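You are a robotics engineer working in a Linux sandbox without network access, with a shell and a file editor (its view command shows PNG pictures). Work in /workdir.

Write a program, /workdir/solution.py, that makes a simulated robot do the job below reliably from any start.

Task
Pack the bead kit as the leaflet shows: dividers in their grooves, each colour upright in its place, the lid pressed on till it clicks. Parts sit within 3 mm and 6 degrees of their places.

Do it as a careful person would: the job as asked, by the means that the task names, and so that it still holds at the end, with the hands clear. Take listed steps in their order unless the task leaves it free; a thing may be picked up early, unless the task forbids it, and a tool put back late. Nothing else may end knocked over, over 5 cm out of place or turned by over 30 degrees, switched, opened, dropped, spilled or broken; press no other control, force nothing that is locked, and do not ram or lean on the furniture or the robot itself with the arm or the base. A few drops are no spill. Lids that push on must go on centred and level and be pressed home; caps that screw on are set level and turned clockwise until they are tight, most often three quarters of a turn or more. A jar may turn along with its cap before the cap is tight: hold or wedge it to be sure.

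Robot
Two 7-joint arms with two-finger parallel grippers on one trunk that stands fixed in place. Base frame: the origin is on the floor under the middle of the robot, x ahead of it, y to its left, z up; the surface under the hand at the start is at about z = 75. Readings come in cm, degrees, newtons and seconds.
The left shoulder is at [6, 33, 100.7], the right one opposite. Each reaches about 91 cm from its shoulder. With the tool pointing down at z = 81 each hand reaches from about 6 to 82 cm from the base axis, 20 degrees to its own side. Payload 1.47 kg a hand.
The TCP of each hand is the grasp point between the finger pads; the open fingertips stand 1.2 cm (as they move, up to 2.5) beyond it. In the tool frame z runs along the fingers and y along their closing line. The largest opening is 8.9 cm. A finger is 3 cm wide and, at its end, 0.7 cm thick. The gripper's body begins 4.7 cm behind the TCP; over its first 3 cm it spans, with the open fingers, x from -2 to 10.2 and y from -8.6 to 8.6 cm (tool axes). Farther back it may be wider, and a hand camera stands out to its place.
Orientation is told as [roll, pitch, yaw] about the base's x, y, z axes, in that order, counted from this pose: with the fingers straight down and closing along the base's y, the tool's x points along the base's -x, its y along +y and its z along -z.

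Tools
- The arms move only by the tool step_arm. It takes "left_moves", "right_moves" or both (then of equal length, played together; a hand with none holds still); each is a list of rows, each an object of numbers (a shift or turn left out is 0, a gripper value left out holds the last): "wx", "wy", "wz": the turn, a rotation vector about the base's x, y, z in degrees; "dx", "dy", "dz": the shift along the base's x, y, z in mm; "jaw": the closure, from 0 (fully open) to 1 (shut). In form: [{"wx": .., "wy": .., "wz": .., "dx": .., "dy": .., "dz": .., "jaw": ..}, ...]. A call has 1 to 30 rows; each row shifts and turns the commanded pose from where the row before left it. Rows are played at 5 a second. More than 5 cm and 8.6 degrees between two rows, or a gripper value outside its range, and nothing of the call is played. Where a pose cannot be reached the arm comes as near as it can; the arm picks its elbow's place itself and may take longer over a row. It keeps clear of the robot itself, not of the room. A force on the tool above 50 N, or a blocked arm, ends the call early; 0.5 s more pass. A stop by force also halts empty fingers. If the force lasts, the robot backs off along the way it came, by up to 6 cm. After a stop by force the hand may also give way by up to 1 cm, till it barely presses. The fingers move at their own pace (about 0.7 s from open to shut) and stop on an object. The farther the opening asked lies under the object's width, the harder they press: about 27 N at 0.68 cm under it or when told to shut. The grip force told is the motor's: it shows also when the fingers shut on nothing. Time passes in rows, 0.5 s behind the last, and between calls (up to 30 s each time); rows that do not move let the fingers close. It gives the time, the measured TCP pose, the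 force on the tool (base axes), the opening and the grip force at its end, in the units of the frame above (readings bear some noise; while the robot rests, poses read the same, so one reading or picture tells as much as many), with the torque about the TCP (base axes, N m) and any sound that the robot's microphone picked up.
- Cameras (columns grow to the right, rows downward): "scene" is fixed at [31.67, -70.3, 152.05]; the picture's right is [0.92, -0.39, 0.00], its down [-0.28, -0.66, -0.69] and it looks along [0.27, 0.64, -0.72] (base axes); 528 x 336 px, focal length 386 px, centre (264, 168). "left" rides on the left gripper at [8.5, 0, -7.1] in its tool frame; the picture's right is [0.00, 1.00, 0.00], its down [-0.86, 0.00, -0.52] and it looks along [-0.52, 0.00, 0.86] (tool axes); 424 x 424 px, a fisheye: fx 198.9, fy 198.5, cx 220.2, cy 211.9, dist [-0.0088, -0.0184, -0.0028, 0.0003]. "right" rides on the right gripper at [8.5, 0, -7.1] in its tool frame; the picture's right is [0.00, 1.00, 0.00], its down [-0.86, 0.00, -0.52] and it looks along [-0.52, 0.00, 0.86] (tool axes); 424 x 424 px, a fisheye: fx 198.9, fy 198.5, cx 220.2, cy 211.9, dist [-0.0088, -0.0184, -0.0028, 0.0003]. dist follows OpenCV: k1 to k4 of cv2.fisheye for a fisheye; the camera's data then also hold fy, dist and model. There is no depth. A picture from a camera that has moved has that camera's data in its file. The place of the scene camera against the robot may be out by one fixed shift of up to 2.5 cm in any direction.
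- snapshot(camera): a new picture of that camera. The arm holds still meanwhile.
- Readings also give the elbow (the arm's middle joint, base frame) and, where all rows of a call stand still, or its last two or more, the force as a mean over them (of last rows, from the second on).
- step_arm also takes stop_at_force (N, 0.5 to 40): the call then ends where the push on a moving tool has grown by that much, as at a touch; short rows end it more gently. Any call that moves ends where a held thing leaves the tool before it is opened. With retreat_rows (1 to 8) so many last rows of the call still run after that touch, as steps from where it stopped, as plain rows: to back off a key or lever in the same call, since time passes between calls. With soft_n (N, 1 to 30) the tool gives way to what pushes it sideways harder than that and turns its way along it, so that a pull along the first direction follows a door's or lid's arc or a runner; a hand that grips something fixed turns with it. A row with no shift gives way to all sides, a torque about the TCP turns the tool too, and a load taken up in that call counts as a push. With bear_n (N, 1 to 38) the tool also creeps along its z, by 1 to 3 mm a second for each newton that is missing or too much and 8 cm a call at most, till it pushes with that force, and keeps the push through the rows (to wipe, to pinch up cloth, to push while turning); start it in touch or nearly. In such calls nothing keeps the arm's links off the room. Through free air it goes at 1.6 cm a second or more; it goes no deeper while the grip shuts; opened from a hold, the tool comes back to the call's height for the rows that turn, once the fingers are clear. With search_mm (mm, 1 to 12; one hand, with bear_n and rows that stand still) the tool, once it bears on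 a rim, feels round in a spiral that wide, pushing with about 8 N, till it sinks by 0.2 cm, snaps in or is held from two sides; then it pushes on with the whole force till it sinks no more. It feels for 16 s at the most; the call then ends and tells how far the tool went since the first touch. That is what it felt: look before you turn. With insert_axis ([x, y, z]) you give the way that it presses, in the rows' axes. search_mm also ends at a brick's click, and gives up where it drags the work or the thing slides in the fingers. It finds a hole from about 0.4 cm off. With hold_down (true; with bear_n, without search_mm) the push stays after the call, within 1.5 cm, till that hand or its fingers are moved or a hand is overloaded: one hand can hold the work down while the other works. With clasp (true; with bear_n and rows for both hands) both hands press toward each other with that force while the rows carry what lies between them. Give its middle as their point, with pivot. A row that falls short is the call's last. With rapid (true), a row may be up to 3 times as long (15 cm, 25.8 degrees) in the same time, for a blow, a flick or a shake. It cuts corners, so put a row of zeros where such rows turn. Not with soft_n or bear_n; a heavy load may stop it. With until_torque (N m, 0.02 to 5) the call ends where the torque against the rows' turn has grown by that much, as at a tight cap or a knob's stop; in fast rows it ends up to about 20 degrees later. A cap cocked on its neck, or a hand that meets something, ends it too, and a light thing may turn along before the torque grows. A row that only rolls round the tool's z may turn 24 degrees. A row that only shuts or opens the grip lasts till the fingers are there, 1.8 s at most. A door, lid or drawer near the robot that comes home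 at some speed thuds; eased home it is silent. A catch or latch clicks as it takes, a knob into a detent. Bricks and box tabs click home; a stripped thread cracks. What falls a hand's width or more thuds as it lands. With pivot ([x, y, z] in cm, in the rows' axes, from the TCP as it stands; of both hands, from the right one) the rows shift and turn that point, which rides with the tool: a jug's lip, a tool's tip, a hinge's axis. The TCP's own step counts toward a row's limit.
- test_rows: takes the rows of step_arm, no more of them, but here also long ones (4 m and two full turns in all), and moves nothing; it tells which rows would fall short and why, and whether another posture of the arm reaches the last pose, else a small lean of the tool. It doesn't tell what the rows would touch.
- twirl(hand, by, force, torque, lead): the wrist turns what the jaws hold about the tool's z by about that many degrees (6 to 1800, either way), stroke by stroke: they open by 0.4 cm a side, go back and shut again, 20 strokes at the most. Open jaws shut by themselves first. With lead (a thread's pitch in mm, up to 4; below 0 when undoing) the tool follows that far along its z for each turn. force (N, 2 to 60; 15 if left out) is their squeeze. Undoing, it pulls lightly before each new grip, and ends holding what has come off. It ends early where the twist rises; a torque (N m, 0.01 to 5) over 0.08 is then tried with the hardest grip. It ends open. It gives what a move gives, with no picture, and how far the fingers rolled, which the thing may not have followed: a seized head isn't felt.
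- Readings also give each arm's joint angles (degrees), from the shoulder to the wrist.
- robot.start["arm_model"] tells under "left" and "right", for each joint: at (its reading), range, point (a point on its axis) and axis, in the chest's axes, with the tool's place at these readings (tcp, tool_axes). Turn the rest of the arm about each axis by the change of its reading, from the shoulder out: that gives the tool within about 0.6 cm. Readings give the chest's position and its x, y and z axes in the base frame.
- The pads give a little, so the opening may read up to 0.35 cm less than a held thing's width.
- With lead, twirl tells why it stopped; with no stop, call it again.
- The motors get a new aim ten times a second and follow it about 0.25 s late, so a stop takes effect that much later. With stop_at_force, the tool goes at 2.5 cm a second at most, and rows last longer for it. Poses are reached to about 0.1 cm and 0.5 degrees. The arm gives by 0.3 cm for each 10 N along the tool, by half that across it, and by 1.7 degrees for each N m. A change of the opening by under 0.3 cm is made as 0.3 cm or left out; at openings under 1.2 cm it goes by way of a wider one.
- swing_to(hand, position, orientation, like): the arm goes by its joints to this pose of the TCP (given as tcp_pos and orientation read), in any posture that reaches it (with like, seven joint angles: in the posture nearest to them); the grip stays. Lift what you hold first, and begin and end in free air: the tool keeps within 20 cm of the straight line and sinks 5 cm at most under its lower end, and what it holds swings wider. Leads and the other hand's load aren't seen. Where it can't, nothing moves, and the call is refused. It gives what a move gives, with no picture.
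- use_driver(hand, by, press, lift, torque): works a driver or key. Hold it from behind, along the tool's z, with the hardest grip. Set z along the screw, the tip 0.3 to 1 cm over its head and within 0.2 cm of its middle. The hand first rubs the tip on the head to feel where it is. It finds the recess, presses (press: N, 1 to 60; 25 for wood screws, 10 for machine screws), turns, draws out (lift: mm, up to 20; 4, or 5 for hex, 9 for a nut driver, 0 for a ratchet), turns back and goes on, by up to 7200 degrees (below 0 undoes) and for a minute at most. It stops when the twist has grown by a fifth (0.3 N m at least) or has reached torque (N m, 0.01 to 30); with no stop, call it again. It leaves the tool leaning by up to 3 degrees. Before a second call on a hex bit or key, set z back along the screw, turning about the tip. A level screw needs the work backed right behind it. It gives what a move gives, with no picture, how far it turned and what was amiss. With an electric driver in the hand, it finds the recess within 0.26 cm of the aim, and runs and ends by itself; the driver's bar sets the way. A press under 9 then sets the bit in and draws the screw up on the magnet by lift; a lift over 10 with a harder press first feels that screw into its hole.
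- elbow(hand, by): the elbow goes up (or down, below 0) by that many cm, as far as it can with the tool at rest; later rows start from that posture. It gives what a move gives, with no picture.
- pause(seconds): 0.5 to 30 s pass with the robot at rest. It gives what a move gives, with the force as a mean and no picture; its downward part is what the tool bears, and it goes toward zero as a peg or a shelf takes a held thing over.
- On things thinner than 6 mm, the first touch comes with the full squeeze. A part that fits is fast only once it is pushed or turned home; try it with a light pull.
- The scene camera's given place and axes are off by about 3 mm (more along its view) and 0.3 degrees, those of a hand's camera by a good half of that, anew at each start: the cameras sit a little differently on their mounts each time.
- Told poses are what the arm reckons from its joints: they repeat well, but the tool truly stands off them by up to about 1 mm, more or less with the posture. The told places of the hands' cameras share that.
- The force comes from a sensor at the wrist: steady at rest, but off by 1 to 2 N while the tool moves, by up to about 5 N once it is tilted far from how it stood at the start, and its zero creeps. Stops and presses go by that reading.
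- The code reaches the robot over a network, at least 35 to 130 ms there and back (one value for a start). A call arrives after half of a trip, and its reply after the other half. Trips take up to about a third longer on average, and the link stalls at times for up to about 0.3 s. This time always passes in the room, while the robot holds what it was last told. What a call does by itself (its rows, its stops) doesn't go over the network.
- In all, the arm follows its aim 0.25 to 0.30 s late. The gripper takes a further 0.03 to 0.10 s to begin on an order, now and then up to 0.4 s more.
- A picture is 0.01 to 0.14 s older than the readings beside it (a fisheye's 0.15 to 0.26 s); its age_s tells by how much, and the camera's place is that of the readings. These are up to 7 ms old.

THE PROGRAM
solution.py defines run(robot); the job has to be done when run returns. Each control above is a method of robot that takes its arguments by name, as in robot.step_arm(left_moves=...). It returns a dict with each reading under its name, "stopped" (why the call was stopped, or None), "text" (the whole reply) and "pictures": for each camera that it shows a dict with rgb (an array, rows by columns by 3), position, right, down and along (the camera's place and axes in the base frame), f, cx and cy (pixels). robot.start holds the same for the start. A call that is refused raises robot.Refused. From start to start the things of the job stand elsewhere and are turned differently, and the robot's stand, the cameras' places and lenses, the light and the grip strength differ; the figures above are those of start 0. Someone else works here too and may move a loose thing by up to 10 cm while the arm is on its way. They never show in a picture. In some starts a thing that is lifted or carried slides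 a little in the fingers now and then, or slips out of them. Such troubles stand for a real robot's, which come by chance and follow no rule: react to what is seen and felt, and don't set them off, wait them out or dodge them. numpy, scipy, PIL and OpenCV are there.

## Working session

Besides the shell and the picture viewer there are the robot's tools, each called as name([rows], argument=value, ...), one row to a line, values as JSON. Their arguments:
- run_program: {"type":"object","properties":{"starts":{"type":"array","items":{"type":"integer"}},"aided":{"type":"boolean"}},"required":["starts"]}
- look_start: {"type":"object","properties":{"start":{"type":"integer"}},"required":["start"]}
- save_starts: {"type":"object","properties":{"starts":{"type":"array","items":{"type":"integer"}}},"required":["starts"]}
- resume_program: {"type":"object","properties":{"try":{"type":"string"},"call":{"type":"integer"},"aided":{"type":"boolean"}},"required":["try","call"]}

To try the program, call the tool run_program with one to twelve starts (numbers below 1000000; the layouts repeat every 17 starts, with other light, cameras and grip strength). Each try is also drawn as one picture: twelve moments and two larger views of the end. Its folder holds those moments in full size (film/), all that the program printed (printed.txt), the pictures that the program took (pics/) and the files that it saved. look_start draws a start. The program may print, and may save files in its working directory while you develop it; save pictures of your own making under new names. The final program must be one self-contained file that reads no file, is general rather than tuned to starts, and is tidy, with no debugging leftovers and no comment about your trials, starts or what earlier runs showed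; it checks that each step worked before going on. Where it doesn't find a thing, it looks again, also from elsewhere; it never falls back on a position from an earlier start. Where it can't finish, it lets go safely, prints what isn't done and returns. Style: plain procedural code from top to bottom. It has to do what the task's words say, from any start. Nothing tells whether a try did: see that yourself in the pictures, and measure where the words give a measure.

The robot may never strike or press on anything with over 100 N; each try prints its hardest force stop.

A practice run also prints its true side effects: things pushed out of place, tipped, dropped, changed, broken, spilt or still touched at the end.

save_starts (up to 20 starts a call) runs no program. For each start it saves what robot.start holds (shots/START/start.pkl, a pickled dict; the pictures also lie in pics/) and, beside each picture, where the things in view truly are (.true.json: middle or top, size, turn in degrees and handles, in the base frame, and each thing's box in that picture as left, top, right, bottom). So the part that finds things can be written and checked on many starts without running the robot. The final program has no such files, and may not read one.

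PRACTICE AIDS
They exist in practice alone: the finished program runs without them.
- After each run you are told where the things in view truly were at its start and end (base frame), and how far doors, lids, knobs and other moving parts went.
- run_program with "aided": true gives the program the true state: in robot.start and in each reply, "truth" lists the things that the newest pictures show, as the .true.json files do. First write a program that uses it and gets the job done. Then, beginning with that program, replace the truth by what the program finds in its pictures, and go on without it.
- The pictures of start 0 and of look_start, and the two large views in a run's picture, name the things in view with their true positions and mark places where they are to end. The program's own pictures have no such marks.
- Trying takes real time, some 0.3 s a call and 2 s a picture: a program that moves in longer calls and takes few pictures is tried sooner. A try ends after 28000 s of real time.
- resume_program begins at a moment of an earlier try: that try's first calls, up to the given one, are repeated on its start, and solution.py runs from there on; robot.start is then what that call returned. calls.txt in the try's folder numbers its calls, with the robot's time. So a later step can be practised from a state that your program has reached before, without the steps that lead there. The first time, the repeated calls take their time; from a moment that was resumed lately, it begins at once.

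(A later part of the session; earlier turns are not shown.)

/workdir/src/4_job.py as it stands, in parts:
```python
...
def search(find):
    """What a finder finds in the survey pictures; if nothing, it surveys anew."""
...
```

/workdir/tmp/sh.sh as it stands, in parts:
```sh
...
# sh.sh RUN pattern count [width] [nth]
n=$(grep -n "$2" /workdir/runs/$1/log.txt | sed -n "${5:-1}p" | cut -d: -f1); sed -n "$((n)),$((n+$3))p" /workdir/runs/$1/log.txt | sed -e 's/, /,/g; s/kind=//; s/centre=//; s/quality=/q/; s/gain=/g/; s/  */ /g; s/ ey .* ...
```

```bash
cd /workdir && sed -n 330,620p src/4_job.py; cat src/devtail.py; cat tmp/dv.sh tmp/ed.py
```

```text
def choose_round(index, pics=None):
    """The loose thing for a cell; of two reels, the one on the cell's side."""
    if pics is not None:
        note_rounds(pics)
    side = np.sign(to_kit(cell_of(index))[1])
    things = [thing for thing in state['loose'] if thing['kind'] == LEAFLET[index]]
    return max(things, default=None, key=lambda thing: (
        min(thing['quality'], 0.8) + 0.15 * side * np.sign(to_kit(thing['centre'])[1])))


def clearance(places, own, inside=False):
    """How far places in or outside the box are from whatever stands as high, but the thing at own."""
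    beyond = outside(places, state['box'], BOX_HALF)
    gaps = [(-beyond - WALL if inside else beyond, RIM)]
    gaps += [(outside(places, pose, (0.7, length / 2 - 0.7)), MAT + 0.8) for pose, length in state['racks']]
    if state['lid'] is not None:
        gaps += [(outside(places, state['lid'], LID_HALF), MAT + LID_PLATE),
                 (outside(places, state['lid'], (0.6, 3.3)), MAT + LID_HANDLE)]
    centres = [cell_of(index) for index in state['packed']]
    centres += [thing['centre'] for thing in state['loose']]
    gaps += [(np.linalg.norm((places - centre)[..., :2], axis=-1) - RADIUS, centre[2] + RADIUS)
             for centre in centres if np.linalg.norm(centre - own) > 2]
    return np.min([np.where(places[..., 2] < top + 0.2, gap, 99) for gap, top in gaps], 0)


def free_spot(hand, thing, hands):
    """A clear place on the hand's half of the mat that these hands all reach."""
    spots = grid(np.arange(-16, 8.0), SIDE[hand] * np.arange(16, 29.0), MAT).reshape(-1, 3)
    places = from_kit(spots)
    strains = [max(36 - stretch(hand, place), 0) + sum(strain(one, place, margin=2) for one in hands)
               for place in places]
    score = np.minimum(clearance(places, thing['centre']), 5.5) - strains - 0.03 * abs(spots[:, 1])
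    return places[score.argmax()]


def plan_fingers(centre, tips, yaw):
    """Finds room for a finger on each side. Returns the room, the tips' middle and the opening."""
    gaps = np.arange(0.05, 0.75, 0.05)
    rooms, faces = [], []
    for side in (1, -1):
        fingers = grid(np.linspace(-1.5, 1.5, 5), side * (RADIUS + gaps + FINGER / 2), 0)
        room = clearance(tips + turned(fingers, yaw), centre, in_box(centre)).min(0) - FINGER / 2
        best = np.minimum(room, gaps).argmax()
        rooms.append(min(room[best], gaps[best]))
        faces.append(RADIUS + gaps[best])
    return min(rooms), tips + (faces[0] - faces[1]) / 2 * heading(yaw + 90), sum(faces)


def plan_grasp(hand, thing):
    """The pose in which to grip a pack or reel, the opening, and the room for the fingers."""
    centre, tilt = thing['centre'], thing['tilt']
    if tilt >= 90 and thing.get('laid'):
        yaw = thing['yaw'] + 180 if tilt == 90 else state['box'][3] + 90 * SIDE[hand]
        tips = centre + 0.4 * axis_of(tilt, thing['yaw']) + 0.5 * tool_axes([0, -25, yaw])[2]
        return tool_pose(tips, wrist_yaw(hand, centre, yaw), -25), 4.6, 0.7
    tips = centre - {0: -0.6, 28: 0.0, 180: -0.6}.get(tilt, 0.8) * UP
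    sunk = in_box(centre) and tips[2] < FLOOR + DIVIDER_HEIGHT + 0.3
    if sunk:
        tips[2] = FLOOR + DIVIDER_HEIGHT + 0.1
    turns = np.arange(0, 360, {28: 180, 58: 180, 90: 90}.get(tilt, 10))
    first = thing['yaw'] if tilt % 180 else state['box'][3]
    plans = []
    for turn, shift in product(turns, (0, 0.9, -0.9)):
        yaw, by_ends = wrist_yaw(hand, centre, first + turn), tilt == 90 and turn % 180 != 0
        if sunk and not by_ends and tilt == 90:
            continue
        room, middle, opening = plan_fingers(centre, tips + shift * heading(yaw), yaw)
        camera = to_kit(centre - 10 * heading(yaw))[0]
        wound = SIDE[hand] * (yaw - azimuth(hand, centre))
        for pitch in (0, -10, 10, -20, 20):
            cost = (abs(pitch) / 30 - 2 * room - 10 * min(room, 0.1) + abs(wound - 35) / 300
                    + max(10 - wound, wound - 320, 0) / 30 + max(camera - 14, 0) / 3
                    + strain(hand, centre, yaw, pitch) + 2.5 * by_ends + 2 * abs(shift))
            plans.append((cost, tool_pose(middle, yaw, pitch), opening, room))
    return min(plans, key=lambda plan: plan[0])[1:]


def grasp_round(hand, thing):
    """Grips a thing. One that leaves no room for the fingers is drawn clear instead."""
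    centre = thing['centre']
    goal, opening, room = plan_grasp(hand, thing)
    if room < 0.04:
        ways = 1.2 * np.array([heading(way) for way in range(0, 360, 15)])
        way = ways[clearance(centre + ways - UP, centre, in_box(centre)).argmax()]
        nudge(hand, centre + HEIGHT / 2 * UP, way, state['box'][3])
        return False
    travel(hand, raised(goal, 3.8), opening)
    if not feel_in(hand, goal, 2.6 if thing['tilt'] else 1.3, 0.55, 0):
        raise Setback('the fingers are held up')
    grip(hand, centre, 2.4, 3.7)
    return True


def pick_round(hand, thing):
    """Looks at a thing from the side and from just above, updates its pose, and grips it."""
    for _ in range(5):
        goal = plan_grasp(hand, thing)[0]
        above = drawn_back(goal, 4.2)
        easy = from_kit([-6, SIDE[hand] * 14, 0])
        aside = min((thing['centre'] + side * 12 * heading(goal[5] + 90) for side in (1, -1)),
                    key=lambda place: np.linalg.norm((place - easy)[:2]))
        aside = view_pose(hand, *to_kit(aside)[:2], max(TRAVEL, above[2]))
        travel(hand, np.r_[aside[:5], goal[5]], opening=4.6)
        pics = [look(hand)]
        travel(hand, above)
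        pics.append(look(hand))
        seen = fit_round(pics, thing['kind'], thing['centre'])
        latest = fit_round(pics[1:], thing['kind'], seen['centre'], 0.4)
        if min(seen['quality'], latest['quality']) < 0.45:
            state['missed'].append(thing)
            raise Setback('it is not where it was')
        thing.update(seen)
        change = plan_grasp(hand, thing)[0] - goal
        if np.linalg.norm(change[:3]) < 1.2 and grasp_round(hand, thing):
            rise(hand, max(TRAVEL - 1, goal[2] + 1.5))
            return
    raise Setback('it gives no hold')


def set_aside(hand, thing, hands):
    """Sets the held thing down on a free place: upright if it can, else ready to be stood up."""
    _, _, _, _, pitch, yaw = state['aim'][hand]
    place, outward = free_spot(hand, thing, hands), state['box'][3] + 90 * SIDE[hand]
    lean = thing['tilt'] * round(heading(thing['yaw']) @ heading(yaw))
    if thing.get('laid') and thing['tilt'] >= 90:
        place, yaw, pitch, tilt = thing['centre'], outward, 52, thing['tilt'] - 90
    elif thing['tilt'] >= 58:
        yaw, tilt = wrist_yaw(hand, place, yaw + outward + 180 - thing['yaw']), max(thing['tilt'], 90)
    else:
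        yaw = outward if lean else azimuth(hand, place) + 35 * SIDE[hand]
        pitch, tilt = np.clip(pitch - lean, -25, 50), 0
    centre = np.r_[place[:2], MAT + RADIUS]
    goal = carrying_pose(hand, centre, yaw, pitch)
    move(hand, raised(goal, max(TRAVEL - 1 - goal[2], 5)), 2.0, rest=0)
    move(hand, raised(goal, 1.8), 1.5, rest=0)
    lower(hand, goal[2] - 1.2)
    thing.update(centre=centre, tilt=tilt, yaw=outward + 180, laid=True)
    release(hand, 4.8)
    move(hand, raised(drawn_back(state['aim'][hand], 2), 2), 1.0, rest=0)


def stand_in_cell(hand, index):
    hover = carrying_pose(hand, cell_of(index), state['box'][3], 0)
    move(hand, raised(hover, TRAVEL - 0.5 - hover[2]), 2.5, rest=3)
    measure_box(look(hand))
    goal = carrying_pose(hand, cell_of(index), state['box'][3], 0)
    move(hand, raised(goal, 2.4), 1.5, rest=0)
    line_up(hand, raised(goal, 1.0))
    lower(hand, goal[2] - 0.3)
    release(hand, state['width'] + 0.38)
    rise(hand, TRAVEL - 1, 1.0)


def centre_in_cell(index, allowed):
    """Looks into a cell and slides its thing to the middle. Tells whether it stands there."""
    state['packed'].discard(index)
    hand, doubtful = hand_for(cell_of(index)), state['stale']
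    for tries in range(6):
        travel(hand, np.r_[cell_of(index)[:2], TRAVEL, 0, 0, state['box'][3]], opening=5.5)
        pic = look(hand)
        measure_box(pic)
        centre, quality = fit_top(pic, LEAFLET[index], cell_of(index))
        miss = np.linalg.norm(centre - cell_of(index))
        if quality < 0.6 or miss > 1.4 or fit_round([pic], LEAFLET[index], centre, 0.4)['tilt']:
            return False
        if miss < allowed + 0.015 * tries and not doubtful:
            state['packed'].add(index)
            return True
        top = nudge(hand, centre + HEIGHT / 2 * UP, cell_of(index) - centre, state['box'][3])
        if abs(top - FLOOR - HEIGHT) > 0.25:
            return False
        doubtful = False
    raise Setback('it is off the middle of its cell')


def put_round(index):
    thing = None if state['stale'] else choose_round(index)
    if state['stale'] and centre_in_cell(index, 0.12):
        return
    thing = thing or search(lambda pics: choose_round(index, pics))
    for _ in range(6):
        hand = nearer_hand(thing['centre'])
        able = [one for one in SIDE if strain(one, cell_of(index)) + strain(one, thing['centre']) == 0]
        if thing['tilt'] == 0 and able and hand not in able:
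            hand = able[0]
        pick_round(hand, thing)
        square = abs(state['aim'][hand][4]) < 1 and abs(state['held'][0]) < 0.6
        if thing['tilt'] == 0 and hand in able and square:
            break
        set_aside(hand, thing, {hand, nearer_hand(cell_of(index))})
    else:
        raise Setback('it will not stand up')
    stand_in_cell(hand, index)
    state['loose'] = [other for other in state['loose'] if other is not thing]
    if not centre_in_cell(index, 0.12):
        raise Setback('it does not stand in its cell')


def check_round(index):
    """Makes sure that a packed thing has kept its place."""
    if state['stale']:
        put_round(index)
    elif not centre_in_cell(index, 0.17):
        raise Setback('it no longer stands in its cell')


# ---------------------------------------------------------------- lid

def put_lid():
    pose = search(find_lid)
    hand = nearer_hand(state['box'])
    handle = (LID_HANDLE - LID_PLATE) * UP
    for height in (8, 2):
        yaw = wrist_yaw(hand, pose, pose[3] + 90, 180)
        travel(hand, tool_pose(pose[:3] + handle + height * UP, yaw), opening=4)
        pic = look(hand)
        pose, quality = fit_outline(pic, pic['white'], rectangle(LID_HALF), pose, 10)
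        if quality < 0.5:
            raise Setback('the lid is not where it was')
    yaw = wrist_yaw(hand, pose, pose[3] + 90, 180)
    goal = tool_pose(pose[:3] + handle - 1.6 * UP, yaw)
    line_up(hand, raised(goal, 1.8))
    lower(hand, goal[2], 4, 0.6)
    grip(hand, pose[:3], 0.9, 1.5)

    yaw = wrist_yaw(hand, state['box'], state['box'][3] + 90, 180)
    goal = carrying_pose(hand, from_kit([0, 0, RIM + 0.3]), yaw, 0)
    rise(hand, goal[2] + 3, 1.0)
    move(hand, raised(goal, 3), 1.5)
    feel_in(hand, goal, 1.6, 0.6)
    release(hand, 3)
    press_lid(hand)


def press_lid(hand):
    top = RIM + 0.3 + LID_HANDLE - LID_PLATE + TIP
    rise(hand, top + 1.2)
    set_opening(hand, 0)
    if not lower(hand, top - 0.6, 4) or pose_of(hand)[2] > top + 0.35:
        raise Setback('the lid does not sit level on the box')
    for force in (12, 20, 26, 32, 38, 38):
        play(hand, state['aim'][hand], 1.0, rest=8, bear_n=force)
        if 'snap' in state['reading']['text']:
            rise(hand, TRAVEL + 4)
            return
    raise Setback('the lid does not click')


# ---------------------------------------------------------------- the job

def attempt(what, step, *arguments):
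    """Does a step, with fresh looks after each setback. Tells whether it got done."""
    state['stale'] = False
    for _ in range(6):
        try:
            step(*arguments)
            return True
        except Setback as setback:
            print('%s: %s.' % (what, setback))
            state['stale'] = True
            state['views'].clear()
            if state['busy']:
                let_go(state['busy'])
    return False


def run(robot):
    state.clear()
    state.update(robot=robot, reading=robot.start, views={}, busy=None, held=None, taken=[],
                 mount={}, cast={}, packed=set(), loose=[], missed=[])
    state['aim'] = {hand: pose_of(hand) for hand in SIDE}
    steps = [('looking round', get_ready), ('long divider', put_divider, 0)]
    steps += [('short divider %d' % n, put_divider, n) for n in range(1, 5)]
    steps += [('cell %d (%s)' % (n + 1, kind), put_round, n) for n, kind in enumerate(LEAFLET)]
    steps += [('check of cell %d' % (n + 1), check_round, n) for n in (9, 4, 3, 8, 7, 2, 1, 6, 5, 0)]
    steps += [('lid', put_lid)]
    for done, step in enumerate(steps):
        if not attempt(*step):
            print('Not done:', ', '.join(step[0] for step in steps[done:]))
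            break
    else:
        print('The kit is packed and its lid has clicked.')
    if state['busy']:
        attempt('moving clear', park, state['busy'])


# ================================================================ development only
import pickle, traceback, warnings, time
np.set_printoptions(suppress=True, linewidth=220, precision=2)
_STOP = False
_SN = []; _LOG = open('log.txt', 'w'); _T = {'truth': [], 'known': [], 'elbow': -99, 'tag': ''}
def _log(*a): print(*a, file=_LOG, flush=True)
def _fmt(v):
        return '{%s}' % ' '.join('%s=%s' % (k, _fmt(x)) for k, x in v.items()) if 'rgb' not in v else 'pic%s' % v.get('n', '')
    if isinstance(v, np.ndarray): return str(np.round(v, 2)) if v.size < 8 else 'arr'
    if isinstance(v, (list, tuple)): return '(%s)' % ', '.join(_fmt(x) for x in v)
    if isinstance(v, float): return '%.2f' % v
    return getattr(v, '__name__', str(v))
class _Proxy:
    def __init__(self, robot): self.r = robot; self.start = robot.start; self.Refused = robot.Refused
    def snapshot(self, camera):
        r = self.r.snapshot(camera=camera); rd = state['reading']
        r['pictures'][camera]['n'] = len(_SN)
        _SN.append(dict(pic=r['pictures'][camera], cam=camera, tag=_T['tag'], truth=r.get('truth', []), pos=rd.get(camera + '_tcp_pos'), ori=rd.get(camera + '_orientation'),
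                        op=rd.get(camera + '_opening'), off=state['offset'].get(camera), mount=state['mount'].get(camera), box=np.array(state.get('box', [0] * 4)), lid=state.get('lid')))
        _log('  snap', len(_SN) - 1, camera)
        for t in r.get('truth', []):
            if 'centre' not in t or not any(k in t['name'] for k in ('pack', 'reel', 'divider', 'lid')): continue
            if all(k['name'] != t['name'] or np.linalg.norm(np.subtract(k['centre'], t['centre'])) > 0.15 or abs(k['tilt'] - t['tilt']) > 2 for k in _T['known']):
                _T['known'].append(t); _log('     TRUTH', t['name'], t['centre'], t['yaw'], t['tilt'])
        return r
    def __getattr__(self, name):
        def f(**kw):
            r = getattr(self.r, name)(**kw)
            h = kw['hand'] if 'hand' in kw else 'left' if 'left_moves' in kw else 'right' if 'right_moves' in kw else state['busy'] or 'left'
            if 'left_elbow' in r: _T['elbow'] = max(_T['elbow'], r['left_elbow'][1] - state.get('box', [0, 0])[1])
            extra = [l for l in r['text'].split('\n') if not l.startswith(('left', 'right', 'chest', 'time', 'stopped', 'stops so'))]
            st = r['stopped'] or ''
            _log('   %.0f' % r['time_s'], h[0], r[h + '_tcp_pos'], r[h + '_orientation'], 'F', r[h + '_wrist_force'], 'op', r[h + '_opening'], 'ey', r[h + '_elbow'][1], 'j3', r[h + '_joint angles'][2], 'j7', r[h + '_joint angles'][6], name if name != 'step_arm' else '',
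                 'TOUCH' if 'as much as was asked' in st else st[:120], extra or '')
            return r
        return f
def _wrap(name, tag=False, extra=None):
    g = globals()[name]
    def f(*a, **k):
        if tag: _T['tag'] = name; _log('>>', name, _fmt(a))
        try: r = g(*a, **k)
        except Setback as e: _log('!! SETBACK in', name, e); raise
        if not tag: _log('  =', name, _fmt(a[:3]) if extra != 'noargs' else '', '->', _fmt(r), extra() if callable(extra) else '')
        return r
    f.__name__ = name; globals()[name] = f
for _n in _TAGS if '_TAGS' in globals() else ('calibrate', 'survey', 'put_divider', 'press_divider', 'recover_divider', 'hand_over', 'stand_on_lid', 'drag_stray', 'pick_divider', 'put_round', 'pick_round', 'grasp_round', 'set_aside', 'stand_in_cell', 'centre_in_cell', 'put_lid', 'press_lid', 'let_go', 'feel_in', 'wiggle'): _wrap(_n, True)
for _n in ('camera_offset', 'fit_top', 'plan_divider', 'free_spot', 'nudge', 'look_at_stray', 'plan_stray_grip', 'find_strays'): _wrap(_n)
_wrap('fit_outline', extra='noargs'); _wrap('plan_grasp', extra='noargs')
for _n in ('find_dividers', 'find_lid'): _wrap(_n, extra=lambda: _fmt([c for c, p in state['contrasts']]))
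_fr = fit_round
def fit_round(pics, kind, place, spacing=0.2):
    r = _fr(pics, kind, place, spacing)
    if len(pics) < 3: _log('  = fit_round', len(pics), _fmt(r), _fmt(np.array([f[0] for f in state['fits']])))
    return r
_wrap('note_rounds', extra=lambda: '\n      ' + '\n      '.join(_fmt(t) for t in state['loose']))
if _STOP:
    def put_divider(*a): raise SystemExit
_INJECT = ''
_RNG = np.random.default_rng(); _DONE = set()
def _drop(hand, goal, step, pick):
    """carry toward goal and lose the load on the way; pick(points) -> allowed mask"""
    start = state['aim'][hand]; n = int(np.ceil(max(np.linalg.norm((goal - start)[:3]) / step, np.linalg.norm((goal - start)[3:]) / 8, 1)))
    f = np.linspace(0, 1, 200); P = start + f[:, None] * (goal - start); t = _RNG.choice(f[pick(P[:, :3])])
    k = max(int(np.ceil(t * n)), 1); end = start + (goal - start) * t * (k + 1) / k
    R = Rotation.from_euler('xyz', np.linspace(start, end, k + 2)[:, 3:], degrees=True)
    rows = [dict(zip(('dx', 'dy', 'dz', 'wx', 'wy', 'wz'), map(float, (*(end - start)[:3] * 10 / (k + 1), *w)))) for w in (R[1:] * R[:-1].inv()).as_rotvec(degrees=True)]
    rows[k]['jaw'] = float(1 - (state['width'] + 1.5) / FULL_OPENING)
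    call('step_arm', **{hand + '_moves': rows}); state['aim'][hand] = end
    _log('## DROP at', to_kit((start + t * (goal - start))[:3])); rise(hand, end[2] + 2); set_opening(hand, 0)
    raise Setback('injected drop')
if 'round' in _INJECT:
    _sic = stand_in_cell
    def stand_in_cell(hand, index):
        if ('r', index) not in _DONE:
            _DONE.add(('r', index)); hover = carrying_pose(hand, cell_of(index), state['box'][3], 0)
            _drop(hand, raised(hover, TRAVEL - 0.5 - hover[2]), 2.5, lambda P: outside(P, state['box'], BOX_HALF) < 1.0)
        _sic(hand, index)
if 'divider' in _INJECT:
    _ins = insert_divider
    def insert_divider(hand, index):
        if ('d', index) not in _DONE and (index or 'long' in _INJECT):
            _DONE.add(('d', index)); _, _, _, _, pitch, yaw = state['aim'][hand]
            yaw += wrap(groove_of(index)[3] + 90 - yaw, 180)
            hover = carrying_pose(hand, groove_of(index)[:3] + (RIM - FLOOR + 1.7) * UP, yaw, pitch)
            rise(hand, hover[2], 1.0)
            _drop(hand, hover, 2.0, lambda P: np.ones(len(P), bool))
        _ins(hand, index)
    def put_round(index): raise SystemExit
_run = run
def run(robot):
    _T['known'] += [t for t in robot.start.get('truth', []) if 'centre' in t and 'tilt' in t]
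    for t in _T['known']: _log('     TRUTH', t['name'], t['centre'], t['yaw'], t['tilt'])
    try: _run(_Proxy(robot))
    except SystemExit: pass
    except BaseException: _log(traceback.format_exc()); raise
    finally:
        print('elbow %.1f time %.0f pics %d' % (_T['elbow'], state['reading']['time_s'], len(_SN)))
        pickle.dump(_SN, open('snaps.pkl', 'wb'))
#!/bin/bash
# dv.sh RUN [from count]: divider recovery events
grep -E "^>> (put_div|recover|hand_over|stand_on|drag|pick_div)|^## |= look_at|= plan_stray|TRUTH (short|long)|^!! SETBACK in put|Error" /workdir/runs/$1/log.txt | sed -n '6,$p' | sed -E 's/= look_at_stray \(\{contrast=([0-9.]+).*-> /look \1 /; s/= plan_stray_grip .*-> /plan /; s/ length=[0-9.]*//; s/(>> (stand_on_lid|drag_stray|pick_divider|recover_divider)).*/\1/; s/, /,/g; s/  */ /g; s/TRUTH (short|long) divider/T/' | cut -c1-140 | tr '\n' '~' | sed 's/~>> recover_divider//g; s/~>> stand_on_lid/ STAND/g; s/~>> drag_stray/ DRAG/g; s/~>> pick_divider/ PICK/g; s/~>> hand_over/ HAND/g; s/~ T / | /g' | tr '~' '\n' | sed -n "${2:-1},$((${2:-1}+${3:-60}))p"
import re
H,V,M,J,D=['/workdir/src/'+f for f in ('1_head.py','2_vision.py','3_motion.py','4_job.py','devtail.py')]
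def sub(f,a,b):
    s=open(f).read(); assert s.count(a)==1,(f,a,s.count(a)); open(f,'w').write(s.replace(a,b))
def func(f,name,b):
    s=open(f).read(); m=re.search(r'^def %s\(.*?\n\n\n'%name,s,re.S|re.M); open(f,'w').write(s.replace(m[0],b.rstrip('\n')+'\n\n\n' if b else ''))
```

```bash
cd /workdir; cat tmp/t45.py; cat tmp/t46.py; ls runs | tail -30
```

```text
import re,glob,sys
# attempts per divider insertion
for d in sorted(sum([glob.glob('/workdir/runs/'+a+'_*') for a in sys.argv[1:]],[])):
    L=open(d+'/log.txt').read(); out=[]
    for blk in re.split(r'>> put_divider \(',L)[1:]:
        blk=blk.split('>> put_round')[0]
        if '= plan_divider' not in blk: continue
        ins=blk.split('= plan_divider')[1].split('>> press_divider')[0]
        pitch=re.search(r'-> \((\w+), [-0-9.]+, (-?\d+)',ins)
        out.append('%s:%s%s/%d.%d'%(blk[0],pitch[1][0],pitch[2],ins.count('>> feel_in'),ins.count('>> wiggle')))
    print(d[-11:],' '.join(out))
import re,glob,sys,numpy as np
# long divider: vision errors and touch heights
A=lambda s:np.array(s.replace(',',' ').split(),float)
for d in sorted(sum([glob.glob('/workdir/runs/'+a+'_*') for a in sys.argv[1:]],[])):
    L=open(d+'/log.txt').read(); T=A(re.search(r'TRUTH long divider \[([^\]]*)\]',L)[1])
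    blk=[b for b in L.split('>> put_divider (0)')[1:] if '>> feel_in' in b.split('= plan_divider')[-1].split('>> put_divider')[0] and '= plan_divider' in b.split('>> put_divider')[0]][0]
    ins=blk.split('= plan_divider')[1].split('>> press_divider')[0]; pre,post=ins.split('>> feel_in')[:2]
    fits=[A(x) for x in re.findall(r'fit_outline +-> \(\[([^\]]*)\]',pre)]
    goal=A(re.search(r'\[([^\]]*)\]',post)[1])
    P=[(A(m[0]),A(m[1]),m[2]) for m in re.findall(r'\d+ [lr] \[([^\]]*)\] \[([^\]]*)\] F.*j7 \S+(.*)',post)]
    t=[p for p in P[3:] if 'TOUCH' in p[2]]
    tr=re.findall(r'TRUTH long divider \[([^\]]*)\] (\S+) (\S+)',pre)
    h=re.search(r'-> \((\w)',ins)[1]
    print(d[-11:],h,'div',(fits[-2][[0,1,3]]-[T[0],T[1],0]).round(2).tolist(),'box',(fits[-1][[0,1,3]]-[T[0]-9.5,T[1],0]).round(2).tolist(),'arm',np.r_[(P[2][0]-goal[:3])[:2],P[2][1][:2]-goal[3:5],(P[2][1][2]-goal[5]+180)%360-180].round(2).tolist(),'h',[round(float(p[0][2]-goal[2]),1) for p in t],tr[-1][1:] if tr else '')
027_start19
027_start21
027_start22
027_start23
027_start25
027_start28
027_start29
028_start25
029_start25
030_start25
031_start34
031_start35
031_start36
031_start37
031_start38
031_start39
031_start40
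031_start41
031_start42
031_start47
031_start48
031_start49
032_start25
033_start25
034_start50
034_start51
034_start52
034_start54
034_start55
034_start56
```

```bash
cd /workdir && grep -n "pick_divider" runs/034_start50/log.txt | head; awk 'NR>=1' runs/034_start50/log.txt | sed -n '/>> stand_on_lid/,/>> put_divider (1)/p' | cut -c1-170 | sed 's/ey .* j7 [-0-9.]*//' | head -90
```

```text
73:>> pick_divider ([63.42  0.01 78.2   0.27], 24.40, [53.97 -0.04 78.6   0.27])
158:>> pick_divider ([44.07 -0.05 79.62  0.  ], 24.40, [53.97 -0.04 78.6   0.27])
243:>> pick_divider ([56.89 18.51 78.2  89.96], 9.70, [53.88  7.41 78.6  89.96])
294:>> pick_divider ([56.89 18.51 78.2  87.96], 9.70, [53.88  7.41 78.6  89.96])
418:>> pick_divider ([40.7   7.5  79.62 90.  ], 9.70, [53.92  7.53 78.6  89.89])
534:>> pick_divider ([40.75  7.5  79.62 90.  ], 9.70, [53.96  7.53 78.6  89.91])
646:>> pick_divider ([40.78 -7.39 79.62 90.  ], 9.70, [53.97  7.43 78.6  90.06])
739:>> pick_divider ([40.78  7.61 79.62 90.  ], 9.70, [53.97  7.43 78.6  90.06])
>> stand_on_lid (left, {contrast=0.40 lying=False pose=[ 56.17   0.36  78.45   0.    -0.   -90.3 ] length=24.40}, [40.77 -0.05 77.62  0.  ])
   163 l [44.05, -0.16, 85.1] [0.6, 0.2, 90.1] F [0.1, 0.4, 0.0] op 0.24    
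   164 l [44.03, -0.13, 82.38] [0.2, 0.0, 90.0] F [-0.1, 0.2, 0.2] op 0.24    
   166 l [44.07, -0.1, 81.0] [0.3, 0.0, 90.1] F [-0.1, 0.3, 0.6] op 0.24   TOUCH 
   167 l [44.07, -0.1, 81.0] [0.3, 0.0, 90.1] F [-0.2, 0.2, 0.2] op 1.8    
   168 l [44.02, -0.05, 86.05] [0.2, 0.0, 90.1] F [-0.2, 0.3, -0.2] op 1.8    
>> pick_divider ([44.07 -0.05 79.62  0.  ], 24.40, [53.97 -0.04 78.6   0.27])
  = plan_divider ([44.07 -0.05 79.62], 90.00, [53.97 -0.04 78.6 ]) -> (right, -90.00, 0, 0.00) 
   169 l [43.99, -0.11, 88.04] [0.3, 0.0, 90.1] F [-0.2, 0.1, 0.0] op 1.8    
   172 l [57.93, 35.03, 94.03] [0.0, 0.5, 59.9] F [0.0, 0.1, -0.2] op 1.8    
   176 r [43.97, -0.04, 85.01] [-0.1, 0.1, -90.1] F [0.2, -0.3, 0.1] op 1.8    
   177 r [43.98, -0.02, 84.54] [-0.1, 0.1, -90.1] F [0.3, -0.2, 0.1] op 1.8    
  snap 31 right
     TRUTH long divider [44.1, -0.4, 78.7] -90.0 0
  = fit_outline  -> ([43.95 -0.44 79.62 -0.15], 0.89) 
   178 r [43.94, -0.49, 83.37] [-0.1, 0.1, -90.1] F [0.4, 0.0, 0.2] op 1.8    
   179 r [44.01, -0.38, 82.98] [0.3, 0.1, -90.2] F [0.1, -0.2, -0.2] op 1.8    
   180 r [43.94, -0.51, 82.59] [0.2, 0.1, -90.2] F [0.2, -0.1, 0.2] op 1.8    
   181 r [43.89, -0.51, 81.05] [0.2, 0.0, -90.2] F [0.5, 0.0, 0.2] op 1.8    
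   183 r [43.89, -0.51, 81.05] [0.2, 0.1, -90.2] F [0.1, -0.1, 0.2] op 0.24    
   184 r [43.89, -0.45, 84.91] [-0.1, 0.0, -90.2] F [0.4, -0.1, -0.4] op 0.24    
   186 r [53.91, -0.11, 84.94] [0.3, 0.1, -89.7] F [0.3, -0.3, -0.1] op 0.24    
  snap 32 right
     TRUTH long divider [53.9, 0.0, 82.6] -90.0 0
  = fit_outline  -> ([53.88  0.06 79.8  -0.04], 0.97) 
>> feel_in (right, [ 53.88  -0.06  80.03   0.     0.   -90.04], 3.60, 0.90)
   187 r [53.89, -0.03, 84.4] [-0.4, -0.1, -90.2] F [0.4, -0.3, -0.1] op 0.24    
   188 r [53.94, -0.11, 84.0] [0.1, 0.0, -90.2] F [0.5, -0.3, 0.2] op 0.24    
   189 r [53.78, -0.05, 83.57] [0.1, 0.0, -89.7] F [0.5, -0.1, 0.1] op 0.24    
   192 r [53.88, -0.03, 81.91] [0.1, 0.2, -89.6] F [0.2, 0.1, 1.0] op 0.24   TOUCH 
>> wiggle (right, [ 53.88  -0.06  80.03   0.     0.   -90.04], 0.12)
   196 r [53.87, -0.04, 81.71] [0.1, 0.7, -89.7] F [0.3, -0.8, 3.2] op 0.24    
   198 r [53.88, -0.08, 80.96] [0.0, 0.4, -89.6] F [0.1, -0.7, 1.8] op 0.24   TOUCH 
>> wiggle (right, [ 53.88  -0.06  80.03   0.     0.   -90.04], 0.20)
   202 r [53.83, -0.06, 80.9] [-0.1, 0.4, -89.6] F [0.7, -0.7, 2.9] op 0.24    
   203 r [53.81, -0.05, 80.93] [0.1, 0.2, -89.5] F [0.6, -0.5, 1.6] op 0.24   TOUCH 
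   204 r [53.8, -0.05, 80.92] [0.2, -0.3, -89.5] F [0.3, -0.4, 0.0] op 1.48    
>> press_divider (0)
   206 r [53.83, -0.06, 85.01] [0.3, -0.2, -89.5] F [0.5, -0.1, -0.3] op 1.48    
   209 r [54.02, 9.9, 85.03] [-0.3, -0.3, -0.4] F [0.4, 0.0, -0.2] op 0.0    
>> feel_in (right, [53.88  9.86 80.76  0.    0.   -0.04], 2.40, 0.55)
   210 r [53.83, 9.85, 83.89] [0.1, -0.1, 0.1] F [0.3, -0.2, 0.4] op 0.0    
   211 r [53.91, 9.88, 83.5] [0.2, -0.2, 0.1] F [0.4, -0.2, 0.0] op 0.0    
   212 r [53.81, 9.86, 83.05] [0.0, 0.3, 0.1] F [0.5, -0.2, 0.2] op 0.0    
   213 r [53.85, 9.91, 83.01] [0.0, 0.3, 0.1] F [0.2, -0.5, 0.9] op 0.0   TOUCH 
>> wiggle (right, [53.88  9.86 80.76  0.    0.   -0.04], 0.12)
   218 r [53.86, 9.82, 82.98] [0.1, 0.3, 0.1] F [0.2, 0.7, 2.8] op 0.0    
   219 r [53.89, 9.81, 82.99] [0.0, 0.3, 0.1] F [0.1, 0.0, 1.7] op 0.0   TOUCH 
>> wiggle (right, [53.88  9.86 80.76  0.    0.   -0.04], 0.20)
   223 r [53.86, 9.82, 82.97] [-0.1, 0.3, 0.0] F [0.4, -1.4, 3.1] op 0.0    
   224 r [53.9, 9.82, 82.99] [0.0, 0.3, 0.1] F [0.2, -0.2, 1.7] op 0.0   TOUCH 
>> wiggle (right, [53.88  9.86 80.76  0.    0.   -0.04], 0.20)
   229 r [53.91, 9.87, 82.97] [0.0, 0.3, 0.0] F [0.2, -0.9, 4.1] op 0.0    
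   230 r [53.85, 9.87, 82.99] [0.0, 0.3, 0.1] F [0.2, -0.1, 1.7] op 0.0   TOUCH 
>> wiggle (right, [53.88  9.86 80.76  0.    0.   -0.04], 0.30)
   234 r [53.95, 9.94, 81.04] [0.0, 0.2, 0.1] F [-0.1, -1.0, 3.4] op 0.0    
   236 r [53.95, 9.94, 81.04] [0.0, 0.3, 0.1] F [0.2, -0.1, 0.8] op 0.0   TOUCH 
   237 r [53.83, 9.84, 84.96] [0.0, 0.3, 0.0] F [0.4, -0.4, -0.1] op 0.0    
   239 r [53.81, -9.82, 85.04] [0.0, 0.2, -0.3] F [0.2, -0.2, -0.1] op 0.0    
>> feel_in (right, [53.87 -9.74 80.76  0.    0.   -0.04], 2.40, 0.55)
   240 r [53.82, -9.69, 83.98] [0.2, -0.2, 0.2] F [0.2, 0.0, 0.0] op 0.0    
   241 r [53.98, -9.75, 83.59] [-0.5, 0.1, -0.3] F [0.3, -0.1, 0.3] op 0.0    
   242 r [53.78, -9.72, 83.18] [0.1, -0.2, 0.1] F [0.3, -0.2, 0.4] op 0.0    
   245 r [53.84, -9.74, 81.04] [0.1, -0.2, 0.1] F [0.1, -0.1, 1.1] op 0.0   TOUCH 
>> put_divider (1)
>> stand_on_lid (left, {contrast=0.57 lying=False pose=[53.98  7.47 79.58 -0.   -0.    0.07] length=9.70}, [40.7   0.   77.62  0.  ])
   524 l [40.76, 7.44, 85.11] [0.0, 0.1, 0.1] F [-0.3, 0.5, -0.3] op 0.24    
   525 l [40.71, 7.43, 82.32] [-0.1, 0.0, 0.0] F [-0.4, 0.4, -0.4] op 0.24    
   527 l [40.74, 7.46, 81.68] [0.0, 0.1, 0.1] F [-0.5, 0.4, -0.3] op 0.24   TOUCH 
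   528 l [40.74, 7.45, 81.69] [0.0, 0.1, 0.1] F [-0.4, 0.4, -0.2] op 1.8    
   529 l [40.76, 7.48, 86.06] [-0.1, 0.1, 0.1] F [-0.2, 0.3, -0.4] op 1.8    
>> pick_divider ([40.7   7.5  79.62 90.  ], 9.70, [53.92  7.53 78.6  89.89])
  = plan_divider ([40.7   7.5  79.62], 180.00, [53.92  7.53 78.6 ]) -> (left, -0.00, 0, 0.00) 
   530 l [40.63, 7.49, 85.04] [0.0, 0.1, 0.1] F [-0.3, 0.4, 0.0] op 1.8    
   531 l [40.69, 7.47, 84.61] [0.0, 0.1, 0.1] F [-0.2, 0.4, -0.1] op 1.8    
  snap 69 left
     TRUTH short divider [40.7, 7.4, 78.7] 0.0 0
  = fit_outline  -> ([40.82  7.48 79.62 89.79], 1.00) 
   532 l [40.86, 7.5, 83.5] [0.0, 0.0, -0.4] F [-0.3, 0.3, -0.2] op 1.8    
   534 l [40.85, 7.5, 83.11] [0.0, 0.0, -0.4] F [-0.3, 0.2, -0.3] op 1.8    
   534 l [40.74, 7.45, 82.7] [0.0, 0.0, 0.1] F [-0.3, 0.4, -0.2] op 1.8    
   536 l [40.74, 7.51, 81.18] [-0.1, 0.0, 0.1] F [-0.4, 0.2, -0.3] op 1.8    
   537 l [40.74, 7.51, 81.19] [-0.1, 0.0, 0.1] F [-0.3, 0.2, -0.1] op 0.24    
   539 l [40.75, 7.5, 85.14] [-0.1, 0.0, 0.1] F [-0.3, 0.3, -0.5] op 0.24    
   541 l [53.76, 7.6, 85.06] [0.0, 0.0, 0.1] F [-0.4, 0.4, -0.2] op 0.24    
  snap 70 left
  = fit_outline  -> ([53.95  0.18 79.8  -0.09], 1.00) 
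  = fit_outline  -> ([53.59  7.53 78.6  -0.09], 0.93) 
>> feel_in (left, [53.74  7.53 80.17  0.    0.   -0.09], 3.60, 1.50)
   542 l [53.79, 7.49, 84.61] [0.0, 0.0, 0.1] F [-0.3, 0.3, -0.1] op 0.24    
```

```bash
cd /workdir && python tmp/t46.py 023 027 031 2>&1 | cut -c1-200; python tmp/t45.py 023 027
```

```text
023_start17 r div [-0.08, 0.05, -0.38] box [-0.09, 0.09, -0.38] arm [-0.04, 0.01, 0.1, 0.4, 0.28] h [2.2] ('-90.0', '0')
023_start20 r div [0.02, -0.08, -0.28] box [0.01, -0.03, -0.32] arm [0.09, 0.06, -0.3, 0.0, 0.02] h [0.0] ('-90.0', '0')
023_start24 r div [-0.11, -0.15, 0.07] box [-0.07, -0.09, 0.04] arm [0.03, -0.06, -0.1, 0.1, -0.04] h [-0.0] ('-90.0', '0')
023_start26 r div [0.04, -0.16, 0.17] box [0.03, -0.1, 0.16] arm [0.0, 0.01, 0.0, -0.1, -0.16] h [0.0] ('-90.0', '0')
023_start27 r div [0.22, 0.19, -0.17] box [0.22, 0.24, -0.16] arm [-0.06, -0.02, -0.3, 0.0, -0.24] h [2.0] ('-90.0', '0')
023_start30 r div [-0.21, 0.2, -0.2] box [-0.2, 0.2, -0.13] arm [0.04, -0.05, 0.0, -0.1, -0.27] h [1.9] ('-90.0', '0')
023_start31 r div [-0.14, -0.03, -0.16] box [-0.17, 0.02, -0.12] arm [-0.01, 0.03, -0.2, -0.2, -0.08] h [2.0] ('-90.0', '0')
023_start32 r div [0.09, 0.03, -0.18] box [0.1, 0.09, -0.2] arm [0.02, 0.05, -0.2, 0.4, -0.3] h [1.8] ('-90.0', '1')
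023_start33 r div [0.22, -0.19, -0.09] box [0.23, -0.13, -0.08] arm [0.08, 0.01, -0.3, -0.2, 0.08] h [2.2] ('-90.0', '0')
027_start18 r div [-0.13, -0.01, -0.12] box [-0.16, 0.07, -0.18] arm [0.03, 0.02, -0.1, 0.2, 0.08] h [-0.0] ('-90.0', '0')
027_start19 l div [0.1, 0.13, -0.21] box [0.12, 0.07, -0.19] arm [-0.05, -0.06, 0.3, -0.3, 0.49] h [0.0] ('-90.0', '0')
027_start21 r div [0.08, -0.2, 0.08] box [0.08, -0.15, 0.11] arm [0.02, -0.01, 0.2, -0.1, 0.09] h [2.1, -0.0] ('-90.0', '0')
027_start22 l div [-0.03, 0.14, 0.01] box [-0.01, 0.06, -0.0] arm [0.02, -0.02, 0.3, -0.1, -0.2] h [0.0] ('-90.0', '0')
027_start23 l div [-0.02, -0.04, 0.01] box [0.0, -0.05, -0.02] arm [0.09, -0.01, 0.0, 0.2, -0.08] h [-0.0] ('-90.0', '1')
Traceback (most recent call last):
  File "/workdir/tmp/t46.py", line 6, in <module>
    blk=[b for b in L.split('>> put_divider (0)')[1:] if '>> feel_in' in b.split('= plan_divider')[-1].split('>> put_divider')[0] and '= plan_divider' in b.split('>> put_divider')[0]][0]
        ~~~~~~~~~~~~~~~~~~~~~~~~~~~~~~~~~~~~~~~~~~~~~~~~~~~~~~~~~~~~~~~~~~~~~~~~~~~~~~~~~~~~~~~~~~~~~~~~~~~~~~~~~~~~~~~~~~~~~~~~~~~~~~~~~~~~~~~~~~~~~~~~~~~~~~~~~~~~~~~~~~~~~~~~~~~~~~~^^^
IndexError: list index out of range
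023_start17 0:r10/1.1 1:l0/0.0 1:l0/1.0 2:l-10/1.0 3:l-10/1.0 4:l-20/1.0
023_start20 0:r0/1.0 1:l0/1.3 2:l0/1.1 3:l0/1.0 4:l0/1.0
023_start24 0:r0/1.0 1:l0/1.0 2:l0/1.0 3:l0/1.0 4:l0/1.0
023_start26 0:r0/1.0 1:l0/1.0 2:l0/1.0 3:l0/1.0 4:l0/1.0
023_start27 0:r0/1.4 1:l0/1.0 2:l0/1.0 3:l0/1.0 4:l0/1.0
023_start30 0:r0/1.3 1:l0/1.1 2:l0/1.2 3:l0/1.0 4:l0/1.1
023_start31 0:r0/1.3 1:l0/1.0 2:l0/1.0 3:l0/1.0 4:l0/1.0
023_start32 0:r10/1.1 1:l0/1.0 2:l0/1.0 3:l0/1.0 4:l0/1.0
023_start33 0:r0/1.1 1:l0/1.0 2:l0/1.0 3:l0/0.0 3:l0/1.0 4:l0/1.0
027_start18 0:r0/1.0 1:l0/1.0 2:l0/1.0 3:l0/1.1 4:l0/1.1
027_start19 0:l0/1.0 1:l0/1.0 2:l0/1.0 3:l0/1.0 4:l0/1.0
027_start21 0:r0/1.1 1:l0/1.0 2:l0/1.0 3:l0/1.0 4:l0/1.0
027_start22 0:l0/1.0 1:l0/1.0 2:l0/1.0 3:l0/1.0 4:l0/1.1
027_start23 0:l0/1.0 1:l0/1.0 2:l0/1.0 3:l0/1.0 4:l0/1.0
027_start25 0:l0/1.0 1:l0/1.0 2:l0/0.0 2:l0/1.0 3:l0/1.0 4:l0/0.0
027_start28 0:l10/0.0 0:l10/0.0 0:l10/0.0 0:l10/0.0 0:l10/4.16 0:l10/1.0 1:l0/1.0 2:l0/1.0 3:l0/1.0 4:l0/1.0
027_start29 0:r10/1.0 1:l0/1.0 2:l-10/1.0 3:l-10/1.0 4:l-20/1.0
```

```bash
cd /workdir && cat > tmp/t52.py <<'E'
import re,glob,sys,numpy as np
# long divider: heights after each wiggle, and in press_divider
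A=lambda s:np.array(s.replace(',',' ').split(),float)
for d in sorted(sum([glob.glob('/workdir/runs/'+a+'_*') for a in sys.argv[1:]],[])):
    L=open(d+'/log.txt').read()
    if '>> put_divider (0)' not in L: continue
    blk=L.split('>> put_divider (0)',1)[1].split('>> put_divider (1)')[0]
    out=[]
    for part in blk.split('>> feel_in')[1:]:
        head=part.split('\n')[0]; goal=A(re.search(r'\[([^\]]*)\]',head)[1]); kind=head.split('],')[-1].strip()
        body=re.split(r'>> (?!wiggle)',part)[0]
        P=[(A(m[0]),float(m[2]),m[3]) for m in re.findall(r'\d+ [lr] \[([^\]]*)\] \[([^\]]*)\] F.* op (\S+).*j7 \S+(.*)',body)]
        hs=[round(float(p[0][2]-goal[2]),2) for p in P if 'TOUCH' in p[2]]
        out.append(('I%d'%goal[4] if '3.60' in kind else 'p')+str(hs))
    print(d[-11:],' '.join(out)[:200])
E
python tmp/t52.py 023 024 025 026 027 031 034
```

```text
023_start17 I10[2.18] p[0.2] p[0.21]
023_start20 I0[0.02] p[0.26] p[0.26]
023_start24 I0[-0.05] p[0.25] p[0.27]
023_start26 I0[0.0] p[0.28] p[0.26]
023_start27 I0[2.01] p[0.25] p[0.25]
023_start30 I0[1.89] p[0.26] p[0.3]
023_start31 I0[1.97] p[0.28] p[0.28]
023_start32 I10[1.83] p[2.29] p[0.2] p[0.21]
023_start33 I0[2.15] p[0.37] p[0.34]
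024_start43 I0[0.06] p[0.3] p[0.28]
024_start44 I0[1.89, 0.97, 0.93] p[0.24] p[0.24]
025_start43 I0[0.03] p[0.3] p[0.28]
025_start44 I0[1.95, 0.96, -0.13] p[0.26] p[0.27]
025_start45 I10[-0.01] p[0.32] p[0.32]
026_start46 I10[2.13, 0.86] p[2.33, 0.31] p[0.32]
026_start53 I0[0.04] p[0.32] p[0.33]
026_start57 I0[-0.03] p[0.26] p[0.26]
027_start18 I0[-0.01] p[0.27] p[0.27]
027_start19 I0[0.03] p[0.29] p[0.31]
027_start21 I0[2.06, -0.01] p[0.27] p[0.26]
027_start22 I0[0.01] p[0.29] p[0.28]
027_start23 I0[-0.02] p[0.23] p[0.21]
027_start25 I0[-0.02] p[0.27] p[0.26]
027_start28 p[] p[] p[] p[] I10[1.25, 1.16, 1.05, 1.02, 0.99] I10[1.24, 1.22, 1.24, 1.09, 1.0] I10[1.22, 1.13, 1.14, 1.15, 1.2] I10[1.24, 1.16, 1.15, 1.16, 1.18] p[] I10[-0.04] p[0.29] p[0.3]
027_start29 I10[-0.01] p[0.3] p[0.29]
031_start34 I10[2.04, 1.19, 0.9] p[0.28] p[0.24]
031_start35 I0[0.04] p[0.17] p[0.19]
031_start36 I0[2.07, -0.01] p[0.33] p[0.33]
031_start37 I0[-0.04] p[0.25] p[0.25]
031_start38 I0[-0.03] p[0.23] p[0.24]
031_start39 I0[0.06] p[0.2] p[0.16]
031_start41 I0[0.0] p[0.21] p[0.22]
031_start42 I0[-0.03] p[0.26] p[0.27]
031_start47 I0[-0.02] p[0.25] p[0.27]
031_start49 I10[-0.01] p[0.33] p[0.33]
034_start50 I0[1.88, 0.93, 0.9] p[2.25, 2.23, 2.23, 2.23, 0.28] p[0.28]
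034_start51 
034_start52 I0[-0.07] p[0.26] p[0.24]
034_start54 I0[-0.12] p[0.13] p[0.18]
034_start55 I0[3.11, 0.92, 0.92, 0.91, 0.91] p[1.02, 0.94, 0.79, 0.56, 0.24] I0[1.91, 1.46, 0.87] p[0.27] p[0.27]
034_start56 I0[-0.07] p[0.25] p[0.25]
```

```bash
cd /workdir && tmp/dv.sh 034_start52 1 40; echo; tmp/dv.sh 034_start55 1 40; grep -nE "ey (6[0-9]|5[0-9]|4[89])" runs/034_start56/log.txt | head -5; grep -m1 "TRUTH long" runs/034_start56/log.txt
```

```text
>> put_divider (0) PICK
## DROP at [ 2.53 0.08 85.06]
!! SETBACK in put_divider injected drop
>> put_divider (0) | [56.3,-10.0,77.6] -90.0 0
 look 0.28 {contrast=0.48 lying=False pose=[ 56.14 -9.68 78.59 -0. 0. -89.96]} 
 plan (right,[ 56.14 -9.68 80.08 -0. 0. -89.96])  STAND PICK | [44.0,-10.1,78.7] -90.0 0 | [53.9,-10.2,82.6] -90.0 0
>> put_divider (1) | [53.9,-9.9,77.6] -90.0 0 PICK
## DROP at [ 1.15 11.54 85.08]
!! SETBACK in put_divider injected drop
>> put_divider (1) | [54.3,0.2,78.6] -1.0 90
 look 0.40 {contrast=0.51 lying=True pose=[ 54.16 0.17 78.69 -0. -22.62 178.61]} 
 plan None  DRAG
 look 0.51 {contrast=0.43 lying=True pose=[ 52.77 0.18 79.16 0. 27.76 360.3 ]} 
 plan (left,[48.82 0.16 82.92 0. 27.76 0.3 ]) 
!! SETBACK in put_divider the fingers missed it
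>> put_divider (1)
 look 0.41 {contrast=0.52 lying=True pose=[ 54.17 0.2 78.68 -0. -22.69 179.63]} 
 plan None  DRAG
 look 0.52 {contrast=0.36 lying=True pose=[ 51.41 0.24 79.88 -0. -24.29 179.35]} 
 plan None  DRAG | [55.8,-10.0,77.6] -92.0 0 | [56.5,0.2,78.6] -2.0 90 | [59.4,12.4,77.2] -2.0 0 | [59.6,16.4,77.2] -2.0 0 | [59.7,20.4,77.2] -2.0 0
 look 0.36 {contrast=0.52 lying=True pose=[ 56.4 0.17 78.71 -0. -22.65 177.47]} 
 plan None  DRAG | [56.1,0.2,78.7] -2.0 88
 look 0.52 {contrast=0.39 lying=True pose=[ 53.48 0.33 79.27 0. -15.83 178. ]} 
 plan None  DRAG | [57.3,-10.2,77.6] -94.0 1 | [58.1,0.0,78.7] -4.0 89 | [61.8,12.1,77.2] -4.0 0 | [62.0,16.1,77.2] -4.0 0 | [62.3,20.1,77.2] -4.0 0
 look 0.39 {contrast=0.63 lying=True pose=[ 57.98 0.02 78.73 0. -0. 175.46]} 
!! SETBACK in put_divider there is no room to grip the stray divider
>> put_divider (1)
 look 0.53 {contrast=0.63 lying=True pose=[ 57.99 0.03 78.72 0. -0. 175.5 ]} 
 plan None  DRAG | [53.2,-9.4,77.6] -89.0 0 | [53.0,0.8,78.7] 1.0 51 | [55.8,13.1,77.2] 1.0 0 | [55.7,17.1,77.2] 1.0 0 | [55.6,21.1,77.2] 1.0 0
 look 0.63 {contrast=0.38 lying=True pose=[ 52.96 0.77 78.63 30.94 -9.31 181.24]} 
 plan None  DRAG | [57.0,-9.5,77.6] -93.0 0 | [58.0,0.6,78.6] -3.0 90 | [61.2,12.8,77.2] -3.0 0 | [61.4,16.8,77.2] -3.0 0 | [61.7,20.7,77.2] -3.0 0
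 look 0.38 {contrast=0.52 lying=True pose=[ 57.83 0.61 78.68 -0. -22.85 176.17]} 
 plan None  DRAG
 look 0.52 {contrast=0.52 lying=True pose=[ 57.4 0.67 78.63 -0. -26.07 176.21]} 
 plan None  DRAG | [57.6,0.7,78.7] -3.0 88
 look 0.52 {contrast=0.35 lying=True pose=[ 53.32 0.81 79.95 0. 23.55 359.96]} 
!! SETBACK in put_divider there is no room to grip the stray divider
>> put_divider (1)
 look 0.49 {contrast=0.58 lying=True pose=[ 57.51 0.68 78.76 -0. -11.09 176.12]} 
 plan None  DRAG
 look 0.58 {contrast=0.36 lying=True pose=[ 54.67 0.84 80.11 -0. -28.78 177.02]} 

>> put_divider (0) PICK
## DROP at [ 7.89 0.02 85.02]
!! SETBACK in put_divider injected drop
>> put_divider (0) | [56.9,-10.1,77.2] -90.0 0
 look 0.26 {contrast=0.58 lying=False pose=[ 56.9 -9.98 77.89 -0. -0. -90.29]} 
 plan None  DRAG | [56.9,-9.8,77.2] -90.0 0
 look 0.58 {contrast=0.42 lying=False pose=[ 56.89 -3.34 77.91 0. 0. -89.96]} 
 plan (left,[56.89 4.01 79.4 0. -0. 90.04]) 
!! SETBACK in put_divider the fingers missed it
>> put_divider (0)
 look 0.27 {contrast=0.58 lying=False pose=[ 56.9 -9.8 77.83 0. -0. -90.25]} 
 plan None  DRAG | [56.8,-9.6,77.2] -90.0 0
 look 0.58 {contrast=0.40 lying=False pose=[ 56.9 -3.3 77.9 -0. 0. -90.13]} 
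 plan (left,[56.91 4.05 79.39 -0. -0. 89.87]) 
!! SETBACK in put_divider the fingers missed it
>> put_divider (0)
 look 0.28 {contrast=0.61 lying=False pose=[ 56.88 -9.52 77.87 0. -0. -90.37]} 
 plan None  DRAG | [56.9,-8.9,77.2] -90.0 0
 look 0.61 {contrast=0.45 lying=False pose=[ 56.91 -3.95 77.94 0. -0. -90.45]} 
 plan (left,[56.98 4.45 79.43 0. 0. 89.55])  STAND PICK | [39.0,-14.9,78.7] -90.0 0 | [48.9,-15.1,82.5] -90.0 0
!! SETBACK in put_divider the divider does not go into its grooves
>> put_divider (0) | [39.1,-15.1,78.7] -90.0 0
 look 0.35 {contrast=0.48 lying=False pose=[ 39.13 -15.07 79.44 0. 0. -90.44]} 
 plan (right,[ 39.13 -15.07 80.93 0. 0. -90.44])  STAND PICK | [39.0,-9.8,78.7] -90.0 0 | [49.2,-10.0,82.6] -90.0 0
>> put_divider (1) | [49.1,-10.1,77.6] -90.0 0 PICK
## DROP at [ 0.04 7.41 84.83]
!! SETBACK in put_divider injected drop
>> put_divider (1) | [49.1,-4.5,78.7] -3.0 66
 look 0.49 {contrast=0.58 lying=True pose=[ 49.19 -4.44 78.79 21.04 -0. 176.39]} 
 plan (right,[ 51.82 -4.07 80.18 21.04 -0. -183.61])  HAND (right) STAND PICK | [35.8,-2.3,78.7] 0.0 0 | [49.1,-2.7,82.6] 0.0 0
>> put_divider (2) | [48.9,-10.1,77.6] -90.0 0 | [49.0,-2.7,77.6] 0.0 0 PICK
## DROP at [ 2.48 18.63 84.86]
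!! SETBACK in put_divider injected drop
>> put_divider (2) | [51.4,8.5,77.2] 0.0 0
 look 0.23 {contrast=0.22 lying=True pose=[ 30.77 20.69 78.93 -18.98 30.87 83.04]} 
 look 0.20 {contrast=0.28 lying=True pose=[31.8 19.98 76.64 37.52 -0. 90.11]}  PICK | [48.9,-7.5,82.4] 0.0 0
>> put_divider (3) PICK | [48.9,-7.6,77.6] 0.0 0
## DROP at [ 0.52 2.06 85. ]
!! SETBACK in put_divider injected drop
>> put_divider (3) | [49.3,-9.4,79.3] -26.0 93
 look 0.61 {contrast=0.69 lying=True pose=[ 49.32 -9.31 79.38 -0. 7.28 154.29]} 
19:   2 l [38.31, 25.96, 110.33] [0.0, -0.2, 0.1] F [0.0, 0.0, 0.1] op 8.87 ey 52.3 j3 -43.0 j7 -133.8   
     TRUTH long divider [68.5, 10.0, 77.2] -90.0 0
```

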